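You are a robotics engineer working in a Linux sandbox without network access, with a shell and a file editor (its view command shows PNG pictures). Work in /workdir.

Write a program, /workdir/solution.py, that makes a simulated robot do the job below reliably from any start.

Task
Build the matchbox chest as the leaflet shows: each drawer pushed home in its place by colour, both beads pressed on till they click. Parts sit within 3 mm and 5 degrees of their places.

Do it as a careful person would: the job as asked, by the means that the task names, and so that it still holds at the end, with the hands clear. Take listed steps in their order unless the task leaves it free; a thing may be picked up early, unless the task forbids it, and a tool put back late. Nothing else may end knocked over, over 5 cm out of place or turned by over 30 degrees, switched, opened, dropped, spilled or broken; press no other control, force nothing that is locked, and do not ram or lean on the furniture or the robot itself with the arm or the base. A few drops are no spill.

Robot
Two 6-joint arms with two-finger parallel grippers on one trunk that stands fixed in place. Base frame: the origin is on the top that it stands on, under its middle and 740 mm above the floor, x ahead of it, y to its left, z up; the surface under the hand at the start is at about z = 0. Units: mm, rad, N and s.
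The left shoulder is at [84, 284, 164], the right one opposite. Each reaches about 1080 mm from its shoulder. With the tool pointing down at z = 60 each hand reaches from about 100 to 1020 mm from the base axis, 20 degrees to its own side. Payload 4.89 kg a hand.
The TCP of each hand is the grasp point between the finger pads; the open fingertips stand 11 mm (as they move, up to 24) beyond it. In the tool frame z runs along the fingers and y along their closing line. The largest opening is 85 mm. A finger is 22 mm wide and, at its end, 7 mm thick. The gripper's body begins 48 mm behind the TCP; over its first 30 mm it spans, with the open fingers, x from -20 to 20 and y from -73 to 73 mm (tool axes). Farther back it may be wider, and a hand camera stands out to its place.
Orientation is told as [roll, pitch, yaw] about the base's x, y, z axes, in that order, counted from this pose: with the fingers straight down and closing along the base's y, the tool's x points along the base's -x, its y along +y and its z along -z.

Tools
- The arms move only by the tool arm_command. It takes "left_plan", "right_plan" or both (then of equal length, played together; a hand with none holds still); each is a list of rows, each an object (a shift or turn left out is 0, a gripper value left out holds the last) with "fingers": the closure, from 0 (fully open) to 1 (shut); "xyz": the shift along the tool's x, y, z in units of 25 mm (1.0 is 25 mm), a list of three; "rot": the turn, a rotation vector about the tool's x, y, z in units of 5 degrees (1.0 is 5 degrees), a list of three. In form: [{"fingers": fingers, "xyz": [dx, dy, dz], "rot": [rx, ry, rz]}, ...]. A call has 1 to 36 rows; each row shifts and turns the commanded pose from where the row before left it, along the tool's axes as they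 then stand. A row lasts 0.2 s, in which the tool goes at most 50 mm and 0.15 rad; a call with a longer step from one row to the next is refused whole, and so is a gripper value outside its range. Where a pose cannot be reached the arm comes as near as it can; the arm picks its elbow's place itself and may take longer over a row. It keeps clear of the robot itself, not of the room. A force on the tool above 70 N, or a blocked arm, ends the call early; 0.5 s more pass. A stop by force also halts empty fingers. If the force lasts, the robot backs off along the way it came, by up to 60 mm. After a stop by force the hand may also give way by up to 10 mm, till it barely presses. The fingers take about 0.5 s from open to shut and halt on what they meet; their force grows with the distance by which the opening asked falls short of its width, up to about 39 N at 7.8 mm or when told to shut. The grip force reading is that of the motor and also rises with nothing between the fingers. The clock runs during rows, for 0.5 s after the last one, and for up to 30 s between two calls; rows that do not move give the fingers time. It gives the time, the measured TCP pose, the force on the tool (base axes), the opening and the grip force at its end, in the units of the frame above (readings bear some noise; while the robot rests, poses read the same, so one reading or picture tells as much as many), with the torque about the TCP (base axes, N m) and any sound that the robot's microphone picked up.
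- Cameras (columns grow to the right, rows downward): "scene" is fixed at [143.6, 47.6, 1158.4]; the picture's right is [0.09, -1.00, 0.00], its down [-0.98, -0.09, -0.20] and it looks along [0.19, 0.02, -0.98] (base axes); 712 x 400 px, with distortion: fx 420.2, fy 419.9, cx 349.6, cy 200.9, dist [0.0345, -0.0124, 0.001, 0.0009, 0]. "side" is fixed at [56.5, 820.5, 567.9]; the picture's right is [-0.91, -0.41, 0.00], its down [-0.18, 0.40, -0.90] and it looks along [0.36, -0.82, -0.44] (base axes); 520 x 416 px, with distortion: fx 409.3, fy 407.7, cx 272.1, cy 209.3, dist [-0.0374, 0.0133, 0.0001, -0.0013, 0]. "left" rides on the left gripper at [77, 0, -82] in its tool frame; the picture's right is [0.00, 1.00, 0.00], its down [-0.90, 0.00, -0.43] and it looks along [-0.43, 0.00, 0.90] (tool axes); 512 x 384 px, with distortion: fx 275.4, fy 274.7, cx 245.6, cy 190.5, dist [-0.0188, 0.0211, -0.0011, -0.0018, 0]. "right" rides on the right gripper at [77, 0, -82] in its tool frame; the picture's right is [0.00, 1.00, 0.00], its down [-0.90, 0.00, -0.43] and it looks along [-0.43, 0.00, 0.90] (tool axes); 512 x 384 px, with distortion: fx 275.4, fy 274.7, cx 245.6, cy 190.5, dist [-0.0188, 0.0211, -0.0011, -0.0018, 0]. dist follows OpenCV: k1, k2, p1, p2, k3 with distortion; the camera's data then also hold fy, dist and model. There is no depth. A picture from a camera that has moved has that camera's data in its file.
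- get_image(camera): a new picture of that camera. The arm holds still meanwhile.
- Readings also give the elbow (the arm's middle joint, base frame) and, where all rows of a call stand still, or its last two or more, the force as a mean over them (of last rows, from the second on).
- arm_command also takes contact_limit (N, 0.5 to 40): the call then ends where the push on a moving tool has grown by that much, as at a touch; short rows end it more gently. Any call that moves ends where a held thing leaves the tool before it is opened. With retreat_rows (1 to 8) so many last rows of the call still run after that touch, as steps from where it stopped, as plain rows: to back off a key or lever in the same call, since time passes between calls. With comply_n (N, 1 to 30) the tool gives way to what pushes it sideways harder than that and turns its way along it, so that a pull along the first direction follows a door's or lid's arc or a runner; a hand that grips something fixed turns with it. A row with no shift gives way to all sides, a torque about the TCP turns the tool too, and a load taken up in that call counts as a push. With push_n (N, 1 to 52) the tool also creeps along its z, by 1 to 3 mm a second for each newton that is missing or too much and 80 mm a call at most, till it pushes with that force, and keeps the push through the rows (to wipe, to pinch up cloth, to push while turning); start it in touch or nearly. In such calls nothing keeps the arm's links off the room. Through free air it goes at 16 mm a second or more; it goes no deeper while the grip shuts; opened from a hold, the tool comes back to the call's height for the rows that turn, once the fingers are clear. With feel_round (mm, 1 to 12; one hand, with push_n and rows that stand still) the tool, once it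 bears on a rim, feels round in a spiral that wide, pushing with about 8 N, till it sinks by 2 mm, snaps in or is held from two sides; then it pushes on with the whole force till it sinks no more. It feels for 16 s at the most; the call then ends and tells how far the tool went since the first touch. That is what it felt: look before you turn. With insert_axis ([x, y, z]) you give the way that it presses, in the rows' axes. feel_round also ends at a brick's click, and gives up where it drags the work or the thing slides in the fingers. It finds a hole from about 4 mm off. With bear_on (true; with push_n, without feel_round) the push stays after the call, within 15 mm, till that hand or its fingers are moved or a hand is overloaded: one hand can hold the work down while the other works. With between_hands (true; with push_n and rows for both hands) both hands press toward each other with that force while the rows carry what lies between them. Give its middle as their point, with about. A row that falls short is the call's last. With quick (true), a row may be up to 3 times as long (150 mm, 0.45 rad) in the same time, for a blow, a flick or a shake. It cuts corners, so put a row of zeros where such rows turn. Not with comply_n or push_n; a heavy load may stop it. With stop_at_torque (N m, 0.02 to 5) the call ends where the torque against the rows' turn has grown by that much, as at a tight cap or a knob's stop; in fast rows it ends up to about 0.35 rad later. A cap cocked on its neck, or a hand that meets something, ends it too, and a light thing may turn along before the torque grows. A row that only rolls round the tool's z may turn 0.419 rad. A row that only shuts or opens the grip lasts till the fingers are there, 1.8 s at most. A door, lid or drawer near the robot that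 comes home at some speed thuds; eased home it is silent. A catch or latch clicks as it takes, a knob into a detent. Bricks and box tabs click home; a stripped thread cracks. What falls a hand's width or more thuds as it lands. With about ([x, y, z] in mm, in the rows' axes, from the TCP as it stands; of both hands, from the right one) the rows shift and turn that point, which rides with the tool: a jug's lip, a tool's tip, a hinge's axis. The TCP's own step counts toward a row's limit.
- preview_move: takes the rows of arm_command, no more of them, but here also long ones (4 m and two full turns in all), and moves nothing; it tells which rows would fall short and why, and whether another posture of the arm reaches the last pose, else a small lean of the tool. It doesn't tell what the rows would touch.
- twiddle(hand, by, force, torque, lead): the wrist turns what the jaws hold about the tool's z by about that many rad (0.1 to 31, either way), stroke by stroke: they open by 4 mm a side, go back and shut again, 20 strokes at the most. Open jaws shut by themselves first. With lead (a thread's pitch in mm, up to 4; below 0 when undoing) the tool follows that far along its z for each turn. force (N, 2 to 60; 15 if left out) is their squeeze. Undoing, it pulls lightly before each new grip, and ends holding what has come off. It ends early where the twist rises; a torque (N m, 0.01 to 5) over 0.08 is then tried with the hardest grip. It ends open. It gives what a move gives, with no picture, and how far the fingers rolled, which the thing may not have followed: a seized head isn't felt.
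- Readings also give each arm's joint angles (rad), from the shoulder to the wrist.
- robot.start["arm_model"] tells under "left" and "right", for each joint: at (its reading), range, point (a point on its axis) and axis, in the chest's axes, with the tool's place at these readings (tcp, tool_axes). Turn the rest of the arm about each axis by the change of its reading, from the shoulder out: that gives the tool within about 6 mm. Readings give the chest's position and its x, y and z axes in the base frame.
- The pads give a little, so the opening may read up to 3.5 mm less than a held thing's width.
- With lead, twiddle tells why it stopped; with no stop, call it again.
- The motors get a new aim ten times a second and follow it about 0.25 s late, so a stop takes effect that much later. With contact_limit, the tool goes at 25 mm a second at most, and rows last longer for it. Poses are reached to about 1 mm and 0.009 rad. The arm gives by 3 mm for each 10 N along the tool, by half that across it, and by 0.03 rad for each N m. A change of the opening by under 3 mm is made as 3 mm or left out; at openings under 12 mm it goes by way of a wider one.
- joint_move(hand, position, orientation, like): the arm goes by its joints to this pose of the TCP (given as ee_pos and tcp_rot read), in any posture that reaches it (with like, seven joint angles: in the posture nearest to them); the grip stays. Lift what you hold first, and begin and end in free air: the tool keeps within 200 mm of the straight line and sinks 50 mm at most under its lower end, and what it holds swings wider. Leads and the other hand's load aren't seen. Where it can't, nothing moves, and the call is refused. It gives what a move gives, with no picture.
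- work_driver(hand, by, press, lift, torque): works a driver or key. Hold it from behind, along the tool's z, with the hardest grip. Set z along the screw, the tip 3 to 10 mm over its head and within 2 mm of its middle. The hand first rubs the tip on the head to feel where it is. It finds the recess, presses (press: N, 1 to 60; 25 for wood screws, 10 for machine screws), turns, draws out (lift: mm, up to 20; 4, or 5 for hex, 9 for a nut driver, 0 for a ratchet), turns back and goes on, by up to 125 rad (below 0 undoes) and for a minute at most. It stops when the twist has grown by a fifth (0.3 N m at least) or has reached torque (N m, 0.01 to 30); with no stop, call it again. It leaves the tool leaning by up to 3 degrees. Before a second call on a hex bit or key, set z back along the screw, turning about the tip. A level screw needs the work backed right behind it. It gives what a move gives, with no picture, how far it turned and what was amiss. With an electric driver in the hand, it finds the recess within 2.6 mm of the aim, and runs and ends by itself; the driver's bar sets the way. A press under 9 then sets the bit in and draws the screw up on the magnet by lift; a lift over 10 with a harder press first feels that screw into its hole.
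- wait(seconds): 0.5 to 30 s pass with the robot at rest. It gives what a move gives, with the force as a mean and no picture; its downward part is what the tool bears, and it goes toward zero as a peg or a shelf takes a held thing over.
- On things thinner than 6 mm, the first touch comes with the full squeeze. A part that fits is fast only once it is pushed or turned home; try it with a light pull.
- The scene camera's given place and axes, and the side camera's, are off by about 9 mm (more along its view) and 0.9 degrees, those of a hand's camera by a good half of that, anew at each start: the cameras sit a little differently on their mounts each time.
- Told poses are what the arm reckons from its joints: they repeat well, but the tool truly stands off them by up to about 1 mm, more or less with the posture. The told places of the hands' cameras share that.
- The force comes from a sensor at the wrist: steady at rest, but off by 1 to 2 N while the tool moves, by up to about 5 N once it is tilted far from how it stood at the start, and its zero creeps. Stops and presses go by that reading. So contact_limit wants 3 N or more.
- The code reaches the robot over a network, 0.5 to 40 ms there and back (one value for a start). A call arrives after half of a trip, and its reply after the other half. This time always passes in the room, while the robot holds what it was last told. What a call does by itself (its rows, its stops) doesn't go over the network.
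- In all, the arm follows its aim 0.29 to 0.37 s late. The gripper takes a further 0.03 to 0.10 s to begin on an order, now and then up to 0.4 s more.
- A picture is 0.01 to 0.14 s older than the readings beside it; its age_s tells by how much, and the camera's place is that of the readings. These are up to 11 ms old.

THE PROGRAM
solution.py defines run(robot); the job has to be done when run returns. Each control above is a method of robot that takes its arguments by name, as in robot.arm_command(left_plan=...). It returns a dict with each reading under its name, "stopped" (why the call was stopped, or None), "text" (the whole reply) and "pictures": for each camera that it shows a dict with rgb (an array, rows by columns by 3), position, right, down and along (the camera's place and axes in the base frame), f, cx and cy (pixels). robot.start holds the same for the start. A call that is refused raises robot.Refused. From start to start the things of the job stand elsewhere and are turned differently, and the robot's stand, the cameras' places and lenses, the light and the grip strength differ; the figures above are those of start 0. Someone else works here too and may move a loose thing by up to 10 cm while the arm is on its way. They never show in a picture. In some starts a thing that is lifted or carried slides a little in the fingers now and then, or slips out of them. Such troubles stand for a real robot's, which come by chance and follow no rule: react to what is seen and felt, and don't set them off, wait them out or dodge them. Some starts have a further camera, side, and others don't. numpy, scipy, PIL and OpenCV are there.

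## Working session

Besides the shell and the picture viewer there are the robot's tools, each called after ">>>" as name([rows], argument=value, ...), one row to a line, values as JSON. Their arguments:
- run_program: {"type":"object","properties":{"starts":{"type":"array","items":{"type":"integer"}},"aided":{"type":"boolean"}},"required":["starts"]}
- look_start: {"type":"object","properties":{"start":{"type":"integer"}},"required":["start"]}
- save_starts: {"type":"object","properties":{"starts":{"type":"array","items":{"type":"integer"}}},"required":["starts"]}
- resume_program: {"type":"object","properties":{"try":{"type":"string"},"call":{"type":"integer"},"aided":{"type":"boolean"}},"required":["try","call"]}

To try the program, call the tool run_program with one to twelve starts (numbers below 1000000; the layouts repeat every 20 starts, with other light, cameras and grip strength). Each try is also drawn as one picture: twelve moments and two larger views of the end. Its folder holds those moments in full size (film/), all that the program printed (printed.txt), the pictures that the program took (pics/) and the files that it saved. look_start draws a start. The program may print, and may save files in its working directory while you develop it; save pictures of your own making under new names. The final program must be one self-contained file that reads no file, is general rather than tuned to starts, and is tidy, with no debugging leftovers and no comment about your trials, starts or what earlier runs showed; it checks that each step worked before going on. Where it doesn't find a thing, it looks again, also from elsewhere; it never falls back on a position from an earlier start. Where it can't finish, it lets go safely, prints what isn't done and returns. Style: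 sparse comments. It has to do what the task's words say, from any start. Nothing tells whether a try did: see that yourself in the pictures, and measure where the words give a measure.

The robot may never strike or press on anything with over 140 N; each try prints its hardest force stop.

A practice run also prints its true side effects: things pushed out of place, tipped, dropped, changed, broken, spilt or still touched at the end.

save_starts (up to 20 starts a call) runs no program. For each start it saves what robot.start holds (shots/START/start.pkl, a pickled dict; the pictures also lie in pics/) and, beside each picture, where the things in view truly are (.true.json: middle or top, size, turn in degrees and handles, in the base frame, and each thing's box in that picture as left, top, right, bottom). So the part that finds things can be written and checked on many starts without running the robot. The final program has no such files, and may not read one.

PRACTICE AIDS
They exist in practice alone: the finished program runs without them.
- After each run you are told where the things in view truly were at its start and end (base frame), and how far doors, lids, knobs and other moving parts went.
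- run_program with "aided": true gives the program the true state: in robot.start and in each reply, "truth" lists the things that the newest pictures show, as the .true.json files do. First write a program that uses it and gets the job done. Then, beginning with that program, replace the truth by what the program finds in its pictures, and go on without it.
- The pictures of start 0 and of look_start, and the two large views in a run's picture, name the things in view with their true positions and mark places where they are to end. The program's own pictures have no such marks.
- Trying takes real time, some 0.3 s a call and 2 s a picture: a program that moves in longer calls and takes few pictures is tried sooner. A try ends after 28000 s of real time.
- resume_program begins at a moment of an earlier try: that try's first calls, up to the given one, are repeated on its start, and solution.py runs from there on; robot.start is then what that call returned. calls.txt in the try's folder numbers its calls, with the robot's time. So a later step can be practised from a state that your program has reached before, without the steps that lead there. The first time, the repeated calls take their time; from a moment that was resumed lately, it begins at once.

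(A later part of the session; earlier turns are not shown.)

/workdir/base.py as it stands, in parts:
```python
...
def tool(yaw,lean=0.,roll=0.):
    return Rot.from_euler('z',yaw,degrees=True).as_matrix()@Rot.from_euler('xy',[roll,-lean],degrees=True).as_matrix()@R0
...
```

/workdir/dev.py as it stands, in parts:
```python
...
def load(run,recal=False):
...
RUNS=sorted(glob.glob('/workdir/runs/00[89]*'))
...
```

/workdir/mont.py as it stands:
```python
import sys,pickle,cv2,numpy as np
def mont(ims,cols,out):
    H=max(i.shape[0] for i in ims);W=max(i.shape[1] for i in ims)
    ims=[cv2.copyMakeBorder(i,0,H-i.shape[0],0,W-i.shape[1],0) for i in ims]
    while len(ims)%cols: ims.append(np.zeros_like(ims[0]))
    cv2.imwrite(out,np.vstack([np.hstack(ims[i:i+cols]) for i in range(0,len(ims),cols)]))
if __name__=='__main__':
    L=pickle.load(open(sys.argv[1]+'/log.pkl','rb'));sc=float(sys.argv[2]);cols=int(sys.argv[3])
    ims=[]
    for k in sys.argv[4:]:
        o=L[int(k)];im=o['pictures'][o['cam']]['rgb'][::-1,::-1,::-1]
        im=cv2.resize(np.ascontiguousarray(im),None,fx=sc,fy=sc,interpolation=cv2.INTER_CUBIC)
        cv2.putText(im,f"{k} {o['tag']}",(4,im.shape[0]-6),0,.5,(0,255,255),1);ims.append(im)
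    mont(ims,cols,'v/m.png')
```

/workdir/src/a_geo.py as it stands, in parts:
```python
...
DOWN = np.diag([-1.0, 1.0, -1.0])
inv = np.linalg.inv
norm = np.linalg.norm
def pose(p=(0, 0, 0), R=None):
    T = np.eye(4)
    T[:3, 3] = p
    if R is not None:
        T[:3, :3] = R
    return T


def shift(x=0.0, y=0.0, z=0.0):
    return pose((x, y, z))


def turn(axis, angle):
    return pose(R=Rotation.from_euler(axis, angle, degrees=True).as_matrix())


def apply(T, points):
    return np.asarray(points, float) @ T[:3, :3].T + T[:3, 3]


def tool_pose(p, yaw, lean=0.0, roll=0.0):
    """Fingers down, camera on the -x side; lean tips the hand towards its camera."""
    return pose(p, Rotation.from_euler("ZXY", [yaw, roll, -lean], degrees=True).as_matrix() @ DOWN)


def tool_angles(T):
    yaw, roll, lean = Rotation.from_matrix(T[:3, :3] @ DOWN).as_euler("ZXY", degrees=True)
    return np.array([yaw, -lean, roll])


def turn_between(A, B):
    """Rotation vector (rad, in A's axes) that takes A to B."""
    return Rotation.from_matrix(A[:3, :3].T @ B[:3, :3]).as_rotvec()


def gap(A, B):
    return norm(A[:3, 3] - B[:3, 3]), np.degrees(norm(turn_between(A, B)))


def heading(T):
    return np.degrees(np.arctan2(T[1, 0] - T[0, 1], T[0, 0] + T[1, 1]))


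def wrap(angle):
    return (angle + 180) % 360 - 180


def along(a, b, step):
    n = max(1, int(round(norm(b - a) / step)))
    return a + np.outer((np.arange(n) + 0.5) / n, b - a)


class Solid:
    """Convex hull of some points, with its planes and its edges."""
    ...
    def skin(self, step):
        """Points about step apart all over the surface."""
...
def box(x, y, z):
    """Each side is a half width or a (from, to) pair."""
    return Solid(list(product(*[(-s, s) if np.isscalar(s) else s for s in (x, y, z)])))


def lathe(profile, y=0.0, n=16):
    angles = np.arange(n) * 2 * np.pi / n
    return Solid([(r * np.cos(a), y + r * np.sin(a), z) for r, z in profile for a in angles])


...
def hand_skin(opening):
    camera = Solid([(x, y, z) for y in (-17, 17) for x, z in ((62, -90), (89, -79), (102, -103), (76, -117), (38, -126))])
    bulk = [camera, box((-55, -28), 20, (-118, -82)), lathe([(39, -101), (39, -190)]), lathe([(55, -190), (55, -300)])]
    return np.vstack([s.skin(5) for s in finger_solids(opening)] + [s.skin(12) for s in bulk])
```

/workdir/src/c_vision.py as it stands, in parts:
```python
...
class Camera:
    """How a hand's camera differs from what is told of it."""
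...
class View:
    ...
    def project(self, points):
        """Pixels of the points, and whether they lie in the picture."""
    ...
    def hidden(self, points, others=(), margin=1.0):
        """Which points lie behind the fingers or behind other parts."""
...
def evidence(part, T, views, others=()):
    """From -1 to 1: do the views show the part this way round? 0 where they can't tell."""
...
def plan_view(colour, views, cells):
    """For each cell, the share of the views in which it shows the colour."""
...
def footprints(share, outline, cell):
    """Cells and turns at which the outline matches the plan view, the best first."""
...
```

View /workdir/v/m.png

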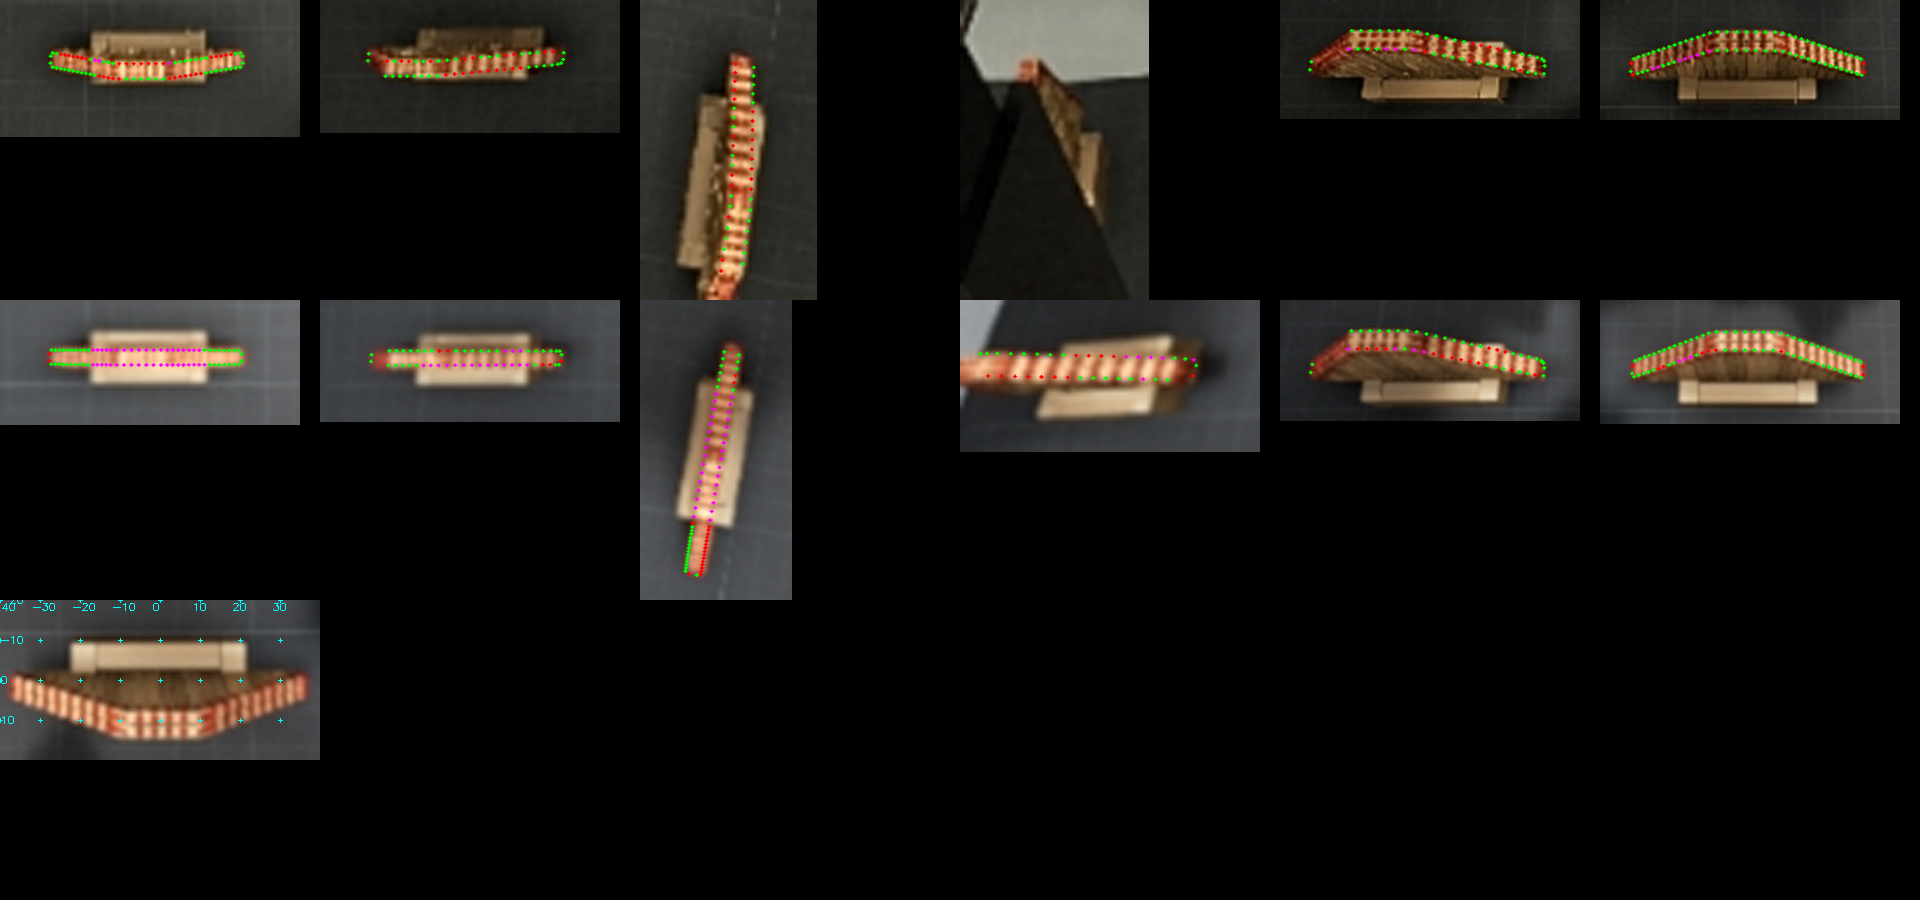

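```bash
cd /workdir; cat > t8.py <<'E'
from dev import *
for run in RUNS:
    V,cams=load(run);t=[v.thing for v in V if v.tag=='plinth'][0]['centre']
    P=np.vstack([c.cloud for c in cams.values()]);P=P[(P[:,0]>t[0]+140)&(P[:,2]>25)&(P[:,2]<260)&(P[:,0]<t[0]+330)]
    A=np.c_[np.ones(len(P)),P[:,1]-t[1],P[:,2]]
    x=least_squares(lambda x:A@x-P[:,0],[t[0]+160,0,.5],loss='cauchy',f_scale=2).x;ok=abs(A@x-P[:,0])<3
    print(run[-7:],len(P),ok.sum(),(x-[t[0],0,0]).round(3),(np.percentile(P[ok,1],[1,99])-t[1]).round())
print([(*v.tool[:3,3].round().astype(int).tolist(),*tool_angles(v.tool).round().astype(int).tolist()) for v in V if v.tag=='cal' and v.side=='left'])
o=pickle.load(open('shots/0/start.pkl','rb'));print(o.keys());print(o['arm_model']['left'])
E
python3 t8.py; head -c 1500 runs/004_start0/calls.txt; grep -h -i "stop\|heard" runs/00[4-7]*/printed.txt | head -12 | cut -c1-400
```

```text
start12 2177 2025 [1.50152e+02 3.00000e-03 5.79000e-01] [-164.  190.]
_start3 1419 1339 [149.829  -0.      0.579] [-140.  182.]
start10 1379 1244 [1.57278e+02 3.20000e-02 5.73000e-01] [-128.  170.]
start15 1423 1345 [1.57489e+02 3.60000e-02 5.78000e-01] [-166.  124.]
start17 1049 983 [ 1.58748e+02 -7.00000e-03  5.69000e-01] [-151.  210.]
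_start5 2152 2026 [1.55124e+02 1.90000e-02 5.78000e-01] [-184.  165.]
_start7 1312 1201 [1.48301e+02 4.00000e-03 5.79000e-01] [-181.  177.]
_start9 1298 1249 [ 1.56626e+02 -3.00000e-02  5.71000e-01] [-150.  192.]
[(337, 199, 320, 0, -20, 0), (338, -50, 320, 0, -20, 0), (298, 50, 272, -80, -15, 0), (366, 18, 175, -85, 5, 0), (385, -83, 181, -40, -20, 0), (291, -30, 155, 0, 22, 0), (340, -99, 160, 0, 0, 20), (339, 59, 162, 0, 0, -20), (385, -57, 181, 40, -20, 0), (362, -97, 176, 80, 5, 0), (327, 100, 270, 70, -15, 0), (318, 210, 216, 0, 0, 0)]
dict_keys(['stopped', 'text', 'time_s', 'left_ee_pos', 'left_tcp_rot', 'left_ft_force', 'left_ft_torque', 'left_opening', 'left_finger_force', 'left_joint angles', 'left_elbow', 'right_ee_pos', 'right_tcp_rot', 'right_ft_force', 'right_ft_torque', 'right_opening', 'right_finger_force', 'right_joint angles', 'right_elbow', 'chest position', 'chest axes', 'pictures', 'arm_model'])
{'at': [-0.17698, 0.15743, 0.0, 1.58947, 1.74795, 1.57097, -0.17715], 'range': [[-2.96706, 2.96706], [-1.65806, 1.95477], [0.0, 0.0], [0.03491, 2.86234], [-1.15192, 4.76475], [-2.96706, 2.96706], [-3.05433, 3.05433]], 'point': [[60.0, 420.0, 0.0], [84.3, 284.2, 0.0], [84.3, 284.2, 0.0], [126.8, 424.8, 419.8], [506.7, 492.8, 351.1], [529.1, 367.8, 351.1], [627.6, 385.4, 251.2]], 'axis': [[0.0, 0.0, -1.0], [-0.1761, 0.9844, 0.0], [0.0, 0.0, 0.0], [-0.1761, 0.9844, 0.0], [0.1761, -0.9844, 0.0], [0.9844, 0.1761, 0.001], [-0.001, -0.0003, 1.0]], 'slides': [False, False, False, False, False, False, False], 'tcp': [627.8, 385.5, 109.1], 'tool_axes': [[-1.0, 0.0001, -0.001], [0.0001, 1.0, 0.0003], [0.001, 0.0003, -1.0]]}
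1 2.7 s arm_command
2 5.6 s arm_command
3 7.5 s arm_command
4 8.6 s arm_command
5 9.7 s arm_command
6 10.8 s arm_command
7 12.1 s arm_command
8 13.4 s arm_command
9 14.7 s arm_command
10 16.0 s arm_command
11 17.3 s arm_command
12 18.6 s arm_command
13 19.9 s arm_command
14 20.8 s arm_command
15 22.1 s arm_command
16 24.3 s arm_command
17 25.6 s arm_command
18 26.7 s arm_command
19 28.0 s arm_command
20 29.8 s arm_command
21 31.1 s arm_command
22 32.2 s arm_command
23 33.5 s arm_command
24 35.0 s arm_command
25 36.3 s arm_command
26 37.4 s arm_command
27 38.7 s arm_command
28 40.2 s arm_command
29 41.5 s arm_command
30 42.6 s arm_command
31 43.9 s arm_command
32 45.3 s arm_command
33 46.6 s arm_command
34 47.9 s arm_command
35 51.5 s arm_command
36 51.6 s get_image
37 53.1 s arm_command
38 54.9 s arm_command
39 54.9 s get_image
40 56.8 s arm_command
41 56.8 s get_image
42 58.9 s arm_command
43 58.9 s get_image
44 60.4 s arm_command
45 61.7 s arm_command
46 61.7 s get_image
47 64.2 s arm_command
48 64.2 s get_image
49 68.8 s arm_command
50 68.9 s get_image
51 68.9 s get_image
52 70.0 s arm_command
53 71.7 s arm_command
54 71.7 s get_image
55 72.6 s arm_command
STOP stopped in row 9 (left hand): the force on the tool changed by as much as was asked; the commanded pose now lies on the row's line, as far along as the tool got
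left go [360 200  15] err [0.1 0.3 8.2] [0.11 0.   0.  ] [0.0, -0.8, 2.1] [0.09, 0.01, 0.03] 24.3 ["stopped in row 9 (left hand): the force on the tool changed by as much as was asked; the commanded pose now lies on the row's line, as far along as the tool got"]
STOP stopped in row 6 (left hand): the force on the tool changed by as much as was asked; the commanded pose now lies on the row's line, as far along as the tool got
left go [360 200  15] err [-0.2  0.3 15.1] [0.11 0.   0.  ] [0.9, -0.8, 1.9] [0.1, 0.07, 0.02] 29.8 ["stopped in row 6 (left hand): the force on the tool changed by as much as was asked; the commanded pose now lies on the row's line, as far along as the tool got"]
STOP stopped in row 5 (left hand): the force on the tool changed by as much as was asked; the commanded pose now lies on the row's line, as far along as the tool got
left go [360 200  15] err [-0.1 -0.3 19.5] [0.11 0.   0.  ] [0.4, -0.8, 1.5] [0.1, 0.05, 0.02] 35.0 ["stopped in row 5 (left hand): the force on the tool changed by as much as was asked; the commanded pose now lies on the row's line, as far along as the tool got"]
STOP stopped in row 5 (left hand): the force on the tool changed by as much as was asked; the commanded pose now lies on the row's line, as far along as the tool got
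left go [360 200  15] err [ 0.   0.7 21.3] [0.11 0.   0.  ] [0.3, -0.6, 0.8] [0.09, 0.03, 0.02] 40.2 ["stopped in row 5 (left hand): the force on the tool changed by as much as was asked; the commanded pose now lies on the row's line, as far along as the tool got"]
STOP stopped in row 4 (left hand): the force on the tool changed by as much as was asked; the commanded pose now lies on the row's line, as far along as the tool got
left go [360 200  15] err [-0.2 -0.2 21.2] [0. 0. 0.] [1.1, -0.3, 1.4] [0.04, 0.13, 0.02] 45.3 ["stopped in row 4 (left hand): the force on the tool changed by as much as was asked; the commanded pose now lies on the row's line, as far along as the tool got"]
STOP stopped in row 20 (left hand): the force on the tool changed by as much as was asked; the commanded pose now lies on the row's line, as far along as the tool got
left go [ 389 -120   40] err [ 0.4  0.6 13.8] [0.17 0.23 0.05] [0.1, -0.2, 2.3] [0.1, -0.02, 0.03] 68.8 ["stopped in row 20 (left hand): the force on the tool changed by as much as was asked; the commanded pose now lies on the row's line, as far along as the tool got"]
```

```bash
cd /workdir; cat > src/b_parts.py <<'E'


# ---------------------------------------------------------------- the kit

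BOARD_TOP = 12.0
POST_Y, POST_TOP = 57.5, 112.0
BAY_Y = 25.0
LEAFLET_ROWS = (("blue", "green"), ("red", "blue"), ("green", "red"))  # bottom up, left then right
X, Y, Z = np.eye(3)
RING = np.c_[np.cos(np.arange(12) * np.pi / 6), np.sin(np.arange(12) * np.pi / 6), np.zeros(12)]


def window(centre, normal, across, width, height):
    """A rectangular hole in a face, as its outline and the face's normal."""
    up = np.cross(normal, across)
    return np.array([centre + a * across * width / 2 + b * up * height / 2
                     for a, b in ((-1, -1), (1, -1), (1, 1), (-1, 1))]), normal


def post_holes(height):
    return [window(y * Y + z * Z, n, X, 7.7, 7.7) for y in (-POST_Y, POST_Y) for z, n in ((0, -Z), (height, Z))]


def cues(dark, light, normal, sign=1):
    """Pairs of places that tell one side from another: the first is darker (sign 1) or it is not (-1)."""
    return [(*a, *b, *normal, sign) for a, b in zip(*np.broadcast_arrays(dark, light))]


def lying(axis, tips, spin=180):
    """Ways to lie that have the same footprint."""
    return [turn("z", yaw) @ turn(axis, tip) for tip in tips for yaw in range(0, 360, spin)]


class Shape:
    """Solids with their colour (None: the part's own), holes in the first one, and the ways to lie, upright first."""

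    def __init__(self, pieces, holes=(), cues=(), rests=(), step=4.0):
        self.solids = [solid for solid, _ in pieces]
        self.colours = [colour for _, colour in pieces]
        self.cues = np.reshape(cues, (-1, 10))
        self.rests = rests
        self.skin = np.vstack([solid.skin(step) for solid in self.solids])
        self.corners = np.vstack([solid.corners for solid in self.solids])
        self.middle = (self.solids[0].corners.min(0) + self.solids[0].corners.max(0)) / 2
        self.radius = norm(self.corners - self.middle, axis=1).max()
        rows = []
        for k, solid in enumerate(self.solids):
            for a, b, first, second in solid.edges:
                rows += [(*p, *(b - a) / norm(b - a), *first, *second, *(first + second), k, 0)
                         for p in along(a, b, step)]
        for outline, normal in holes:
            for a, b in zip(outline, np.roll(outline, -1, 0)):
                inward = outline.mean(0) - (a + b) / 2
                trim = (b - a) * (0.12 if norm(b - a) < 10 else 0.04)
                rows += [(*p, *(b - a) / norm(b - a), *normal, *normal, *inward / norm(inward), 0, 1)
                         for p in along(a + trim, b - trim, min(step, norm(b - a) / 4))]
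        rows = np.array(rows)
        self.point, self.tangent, self.first, self.second, self.outward = np.split(rows[:, :15], 5, axis=1)
        self.piece, self.hole = rows[:, 15].astype(int), rows[:, 16] > 0
        self.sharp = (self.first * self.second).sum(1) < 0.3


POST = [(3.1, 12), (3.1, POST_TOP - 3), (2.2, POST_TOP - 0.9), (0.8, POST_TOP)]
PLINTH = Shape([(box(37, 74, (0, 12)), None), (lathe(POST, -POST_Y), "wood"), (lathe(POST, POST_Y), "wood")],
               rests=[lying("x", [0], 360)])

BAYS = np.array([(29, y, 20.5) for y in (-43, -37, -31, -19, -13, -7, 7, 13, 19, 31, 37, 43)])
PILLARS = np.sign(BAYS) * (29, 57, 19)
STOREY = Shape([(box(29, 66, (0, 27)), None)],
               post_holes(27) + [window(-29 * X + y * Y + 13.5 * Z, -X, Y, 47.6, 22.2) for y in (-BAY_Y, BAY_Y)],
               cues(BAYS - 58 * X, PILLARS - 58 * X, -X) + cues(BAYS, PILLARS, X, -1),
               [lying("x", [0]), lying("y", [90, -90], 360)])

SLOT = np.array([(18, y, 9) for y in range(-10, 11, 4)])
TOP = Shape([(box(29.5, 72, (0, 9)), None)], post_holes(9) + [window(18 * X + 9 * Z, Z, X, 5.6, 30.6)],
            cues(SLOT, SLOT - 8 * X, Z) + cues(SLOT - 36 * X, SLOT - 28 * X, Z, -1), [lying("x", [0])])

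GABLE = Solid([(x, s * y, z) for x in (-2.6, 2.6) for s in (-1, 1) for y, z in ((36, 8), (36, 12.5), (9, 40))])
CREST = Shape([(GABLE, None), (box(2.5, 14.5, (0, 8)), None)], rests=[lying("y", [90])], step=2.5)

BEAD = Shape([(lathe([(6.2, 0), (8, 2.2), (8, 11.5), (4, 16)], n=20), None)], [(3.3 * RING[::2], -Z)],
             cues(RING, 4.8 * RING, -Z) + cues(RING + 16 * Z, 3.5 * RING + 16 * Z, Z, -1),
             [lying("y", [0], 360), lying("y", [180], 360), lying("y", [90, 139], 30)], 2.5)

KNOB = Solid([(x, r * c, 10 + r * s) for c, s, _ in RING for x, r in ((-31, 2), (-33, 4.4), (-35.5, 4.4), (-37.3, 1.5))])
DRAWER = Shape([(box((-27, 26.6), 23.2, (0, 20)), None), (KNOB, "yellow")], [window(20 * Z, Z, X, 48.2, 42)],
               cues([(-34, y, 11) for y in (-16, -13, 13, 16)], 1.2 * RING[::3] + (-34, 0, 11), 0 * Z),
               [lying("x", [0], 90), lying("x", [180], 90), lying("x", [90, -90]), lying("y", [90], 360)], 3.0)
DRAWER_FRONT = Shape([(box((-27, -26), 23.2, (0, 20)), None), (KNOB, "yellow")], step=2.0)


class Part:
    def __init__(self, name, shape, colour, T=None):
        self.name, self.shape, self.colour, self.T = name, shape, colour, T
        self.placed = False
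        self.tumbled = shape is BEAD  # it may lie any way up

    @property
    def middle(self):
        return apply(self.T, self.shape.middle)
E
cat > src/d_world.py <<'E'


# ---------------------------------------------------------------- what stands where

BASES = {"left": np.array([60.0, 420.0]), "right": np.array([60.0, -420.0])}
TRUNK = Shape([(box((-60, 82), 58, (0, 118)), None), (box((-30, 45), 32, (0, 700)), None)], step=50)
PEDESTAL = Shape([(lathe([(78, 0), (78, 240)]), None)], step=50)
BOARD = Shape([(box((-165, 135), 420, (-BOARD_TOP, 0)), None)], step=50)  # these about the plinth
CRADLE = Shape([(box(45, 82, (0, 9)), None)], step=50)
STAND = Shape([(box(10, 22.5, (0, 8)), None)], step=50)
STAND_PLACE = shift(-105, 345)
BESIDE_BOARD = Shape([(box((-175, -35), (-700, -495), (-12, 18)), None), (box((-400, -190), (-700, -530), (-12, 85)), None)], step=50)
FOUND = 0.5


class World:
    def __init__(self):
        self.plinth = Part("plinth", PLINTH, "brown")
        self.storeys = [Part("storey", STOREY, "wood") for _ in LEAFLET_ROWS]
        self.top = Part("top", TOP, "brown")
        self.crest = Part("crest", CREST, "warm")
        self.beads = [Part("bead", BEAD, "yellow") for _ in range(2)]
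        self.drawers = [Part(f"{colour} drawer", DRAWER, colour) for row in LEAFLET_ROWS for colour in row]
        self.loose = [*self.storeys, self.top, *self.drawers, *self.beads, self.crest]
        self.robot = [Part("trunk", TRUNK, None, shift())] + [Part("arm", PEDESTAL, None, shift(*p)) for p in BASES.values()]
        self.fixed = []
        self.board = None
        self.leaflet = np.array([0, 0, 0, -1000.0])

    def lay_out(self, cloud):
        """Place the board about the plinth, and the leaflet by the points seen behind it."""
        plinth = self.plinth
        if plinth.T[0, 0] < 0:
            plinth.T = plinth.T @ turn("z", 180)
        plinth.placed = True
        self.board = shift(*plinth.T[:2, 3], BOARD_TOP) @ turn("z", heading(plinth.T))
        self.fixed = [Part("board", shape, None, self.board) for shape in (BOARD, CRADLE, BESIDE_BOARD)]
        self.fixed.append(Part("stand", STAND, None, self.board @ STAND_PLACE))
        back = plinth.T[0, 3] + 140
        cloud = cloud[(cloud[:, 0] > back) & (cloud[:, 0] < back + 190) & (cloud[:, 2] > 25) & (cloud[:, 2] < 260)]
        b, c, a = 0, 0, back + 10
        if len(cloud) > 100:
            b, c, a = least_squares(lambda x: cloud[:, 1:] @ x[:2] + x[2] - cloud[:, 0], [0, 0.5, a], loss="cauchy", f_scale=2).x
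        self.leaflet = np.array([1, -b, -c, -a]) / norm([1, b, c])

    def others(self, part=None):
        return [other for other in (self.plinth, *self.loose) if other is not part and other.T is not None]

    def clearance(self, points, obstacles, limit=30.0):
        """Distance from the points to the table, the leaflet and the obstacles, if under the limit."""
        least = min(limit, points[:, 2].min() + 1.3, -(points @ self.leaflet[:3] + self.leaflet[3]).max() - 3)
        low, high = points.min(0) - limit, points.max(0) + limit
        for thing in obstacles:
            corners = apply(thing.T, thing.shape.corners)
            first, last = corners.min(0), corners.max(0)
            if (first < high).all() and (last > low).all():
                near = points[((points > first - limit) & (points < last + limit)).all(1)]
                if len(near):
                    local = apply(inv(thing.T), near)
                    spare = 1.3 if thing.shape is BOARD else 0
                    least = min(least, *(solid.distance(local).min() + spare for solid in thing.shape.solids))
        return least

    def covered(self, part, points, margin=0.0):
        """Which points lie over or under the part's body."""
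        level = np.concatenate([points[..., :2], np.full_like(points[..., :1], part.middle[2])], -1)
        return part.shape.solids[0].distance(apply(inv(part.T), level)) < margin

    def ground(self, points, others):
        """Height of what a thing would rest on at these points."""
        if self.board is None:
            return np.full(points.shape[:-1], BOARD_TOP)
        height = BOARD_TOP * self.covered(self.fixed[0], points)
        for other in others:
            if other.shape in (PLINTH, STOREY, TOP):
                top = apply(other.T, other.shape.solids[0].corners)[:, 2].max()
                height = np.maximum(height, top * self.covered(other, points, 0 if other.shape is PLINTH else -4))
        return height

    def rest(self, shape, xy, turned, others=()):
        """Pose of the shape when it lies at xy, turned so; over a step it tips."""
        T = shift(*xy) @ turned @ shift(*-shape.middle)
        points = apply(T, shape.skin)
        ground = self.ground(points, others)
        lift, tip = (ground - points[:, 2]).max(), np.zeros(3)
        if np.ptp(ground) > 0 and shape is not BEAD:
            levers = np.c_[np.ones(len(points)), points[:, :2] - xy]
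            lift, a, b = linprog([1, 0, 0], -levers, points[:, 2] - ground, bounds=[(None, None), (-.4, .4), (-.4, .4)]).x
            tip = np.array([b, -a, 0])
        return pose((*xy, lift), Rotation.from_rotvec(tip).as_matrix()) @ turned @ shift(*-shape.middle)

    def best_of(self, part, guesses, views, give=(8, 8, 3, 5, 5, 10)):
        """Fit the part from each guess; give the best score and its pose."""
        others = self.others(part)
        spot = apply(guesses[0], [part.shape.middle])
        views = [v for v in views if v.project(spot)[1][0] and not v.hidden(spot)[0]]
        views = sorted(views, key=lambda v: norm(v.eye[:3, 3] - spot))[:7]
        trials = []
        for guess in guesses:
            T, share = fit(part, guess, views, others, (7, 3, 1.5), give)
            trials.append((share + 0.2 * evidence(part, T, views, others), T))
        dbg('best', part.name, sorted([round(t[0], 2) for t in trials])[::-1][:4])  #DEV
        return max(trials, key=lambda trial: trial[0])

    def find(self, part, views):
        """Search the views for the part; sets its pose, or None."""
        part.T, cell, others, shape = None, 2.5, self.others(part), part.shape
        if shape is CREST:
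            score, T = self.best_of(part, [self.board @ STAND_PLACE @ shift(z=1)], views, (2, 2, 1, 2, 2, 2))
            if score > 0.35:
                part.T = T
                return True
        cells = np.stack(np.meshgrid(np.arange(70, 560, cell), np.arange(-660, 520, cell), 0, indexing="ij"), -1)[:, :, 0]
        supports = others if part.tumbled else ()
        ground = self.ground(cells, supports)
        free = np.ones(ground.shape, bool)
        for other in others:
            if other.colour == part.colour or shape is CREST and not other.placed:
                free &= ~self.covered(other, cells, 4)
        best = FOUND
        for turns in shape.rests if part.tumbled and shape is not BEAD else shape.rests[:1]:
            body = apply(turns[0], shape.solids[0].corners - shape.middle)
            cells[..., 2] = ground + 0.6 * np.ptp(body[:, 2])
            share = plan_view(part.colour, views, cells) * free
            for i, j, yaw in footprints(share, body[:, :2], cell)[:3]:
                guesses = [self.rest(shape, cells[i, j, :2], turn("z", yaw) @ turned, supports) for turned in turns]
                score, T = self.best_of(part, guesses, views)
                if score > best and all(norm(apply(T, shape.middle) - other.middle) > 12 for other in others):
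                    best, part.T = score + 0.1, T
                    break
        return part.T is not None
E
cat > src/e_arm.py <<'E'


# ---------------------------------------------------------------- moving

class Trouble(Exception):
    """A step did not go as planned."""


class Dropped(Trouble):
    pass


class Arm:
    def __init__(self, robot, side, world):
        self.robot, self.side, self.world = robot, side, world
        self.sign = 1 if side == "left" else -1
        self.camera = Camera()
        self.home = tool_pose((330, 500 * self.sign, 270), 0)
        self.held = self.hold = None
        self.read(robot.start)

    def read(self, reply):
        turned = Rotation.from_euler("xyz", reply[f"{self.side}_tcp_rot"]).as_matrix()
        self.T = pose(reply[f"{self.side}_ee_pos"], turned @ DOWN)
        self.opening = reply[f"{self.side}_opening"]
        self.force = np.array(reply[f"{self.side}_ft_force"])
        if self.held:
            self.held.T = self.T @ self.hold

    def command(self, rows, **options):
        reply = self.robot.arm_command(**{f"{self.side}_plan": rows}, **options)
        self.read(reply)
        if self.held and self.opening < self.gripped - min(3.0, self.gripped / 2):
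            part, self.held = self.held, None
            part.tumbled = True
            raise Dropped(f"the {part.name} slipped out of the fingers")
        return reply

    def fingers(self, opening):
        if abs(opening - self.opening) > 2:
            self.command([{"fingers": float(np.clip(1 - opening / 85, 0, 1))}])

    def grab(self, part, width):
        """Shut on the part; tells whether something of its width is held."""
        self.fingers(width - 9)
        self.command([{}, {}])
        if not width - min(4.5, width - 1) < self.opening < width + 2:
            return False
        self.held, self.hold, self.gripped = part, inv(self.T) @ part.T, self.opening
        return True

    def let_go(self, opening):
        self.held = None
        self.fingers(opening)

    def picture(self):
        return View(self.robot.get_image(camera=self.side)["pictures"][self.side], self.camera, self.T, self.opening)

    def azimuth(self, T):
        wrist = (T[:3, 3] - 242 * T[:3, 2])[:2] - BASES[self.side]
        return np.degrees(np.arctan2(wrist[1], wrist[0]) + self.sign * np.arcsin(min(1, 127 / norm(wrist))))

    def stop(self, T):
        """Position and angles of a pose, its yaw within the range of the wrist."""
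        angles, azimuth = tool_angles(T), self.azimuth(T)
        angles[0] = azimuth + wrap(angles[0] - azimuth)
        return np.r_[T[:3, 3], angles]

    def clearance(self, T, opening=None, without=None):
        """How far the hand, its wrist and what it holds would be from everything else at this pose."""
        points = hand_skin(int(round(self.opening if opening is None else opening)))
        if self.held:
            points = np.vstack([points, apply(self.hold, self.held.shape.skin)])
        things = [thing for thing in self.world.others(self.held) if thing is not without] + self.world.fixed
        elbow_axis = turn("z", self.azimuth(T))[:3, 1]
        back = np.cross(elbow_axis, T[:3, 2])
        joint = T[:3, 3] - 242 * T[:3, 2] + 100 * back / max(norm(back), 0.1)
        wrist = joint + np.outer([0, 64, 127], self.sign * elbow_axis)
        return min(self.world.clearance(apply(T, points), things + self.world.robot),
                   self.world.clearance(wrist, things, 100) - 70)

    def path(self, stops, step=40.0, angle=7.5):
        poses = []
        for a, b in zip(stops, stops[1:]):
            n = int(max(norm((b - a)[:3]) / step, norm((b - a)[3:]) / angle)) + 1
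            poses += [tool_pose(s[:3], *s[3:]) for s in np.linspace(a, b, n + 1)[1:]]
        return poses

    def rows(self, poses):
        return [{"xyz": ((inv(A) @ B)[:3, 3] / 25).tolist(), "rot": (turn_between(A, B) / np.radians(5)).tolist()}
                for A, B in zip([self.T] + poses, poses)]

    def in_reach(self, stops):
        stops, coarse = [self.stop(self.T), *stops], 1.0
        while len(self.path(stops, 60 * coarse, 20 * coarse)) > 36:
            coarse *= 1.3
        rows = self.rows(self.path(stops, 60 * coarse, 20 * coarse))
        try:
            text = self.robot.preview_move(**{f"{self.side}_plan": rows})["text"]
        except self.robot.Refused:
            return False
        if "short" in text: dbg('reach', self.side, stops[-1].round(), text[text.find('(row'):][:70])  #DEV
        return "short" not in text

    def follow(self, stops):
        rows = self.rows(self.path([self.stop(self.T), *stops])) + [{}, {}]
        for first in range(0, len(rows), 36):
            reply = self.command(rows[first:first + 36])
            if reply["stopped"]:
                raise Trouble(f"the {self.side} arm was {reply['stopped']}")

    def routes(self, goal):
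        """Ways to the goal that keep clear of all that is known: up, across and down, the lowest first."""
        start, end = self.stop(self.T), self.stop(goal)
        margin = min(12, self.clearance(self.T) - 1.5, self.clearance(goal) - 1.5)
        points = hand_skin(int(round(self.opening)))
        if self.held:
            points = np.vstack([points, apply(self.hold, self.held.shape.skin)])
        hang = max(-(points @ T[2, :3]).min() for T in (self.T, goal))
        windings = [0] if abs(end - start)[3] < 120 else [0, -360 * np.sign(end - start)[3]]
        for winding, detour in product(windings, (False, True)):
            end[3] = self.stop(goal)[3] + winding
            for floors in ((60, 90, 120, 140, 165), (200,)):
                for floor in floors:
                    stops = np.array([start, (start + end) / 2, end])
                    stops[:, 2] = np.maximum(stops[:, 2], floor + hang)
                    if detour:
                        stops[1, :2] = 370, np.clip(stops[1, 1], -300, 300)
                    stops = [*stops, end.copy()]
                    if all(self.clearance(T) > margin for T in self.path([start, *stops], 15, 6)):
                        yield stops
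                        break

    def go(self, goal):
        """Travel to the goal; False, with nothing moved, where there is no way."""
        for stops in self.routes(goal):
            if self.in_reach(stops):
                self.follow(stops)
                return True
        return False

    def travel(self, goal):
        if not self.go(goal):
            raise Trouble(f"the {self.side} arm finds no way to {goal[:3, 3].round()}")

    def move(self, goal):
        """A short way in a straight line."""
        start, end = self.stop(self.T), self.stop(goal)
        end[3] = start[3] + wrap(end[3] - start[3])
        self.follow([end])

    def settle(self, goal, within=0.3):
        """Move to the goal and correct what is left."""
        for _ in range(5):
            distance, angle = gap(self.T, goal)
            if distance < within and angle < within:
                break
            self.move(goal if angle > within else pose(goal[:3, 3], self.T[:3, :3]))
        dbg('settle', _, np.round(gap(self.T, goal), 2))  #DEV

    def feel(self, way, limit):
        """Shift by way, till the push has grown by limit; gives the reply."""
        n = int(norm(way) / 4) + 1
        return self.command([{"xyz": (way @ self.T[:3, :3] / n / 25).tolist()}] * n, contact_limit=limit)

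    def park(self):
        if gap(self.T, self.home)[0] > 20 and not self.go(self.home):
            self.move(shift(z=max(0, 260 - self.T[2, 3])) @ self.T)
            self.read(self.robot.joint_move(hand=self.side, position=self.home[:3, 3].tolist(), orientation=[0, 0, 0],
                                            like=list(self.robot.start[f"{self.side}_joint angles"])))
E
```

```text
(no output)
```

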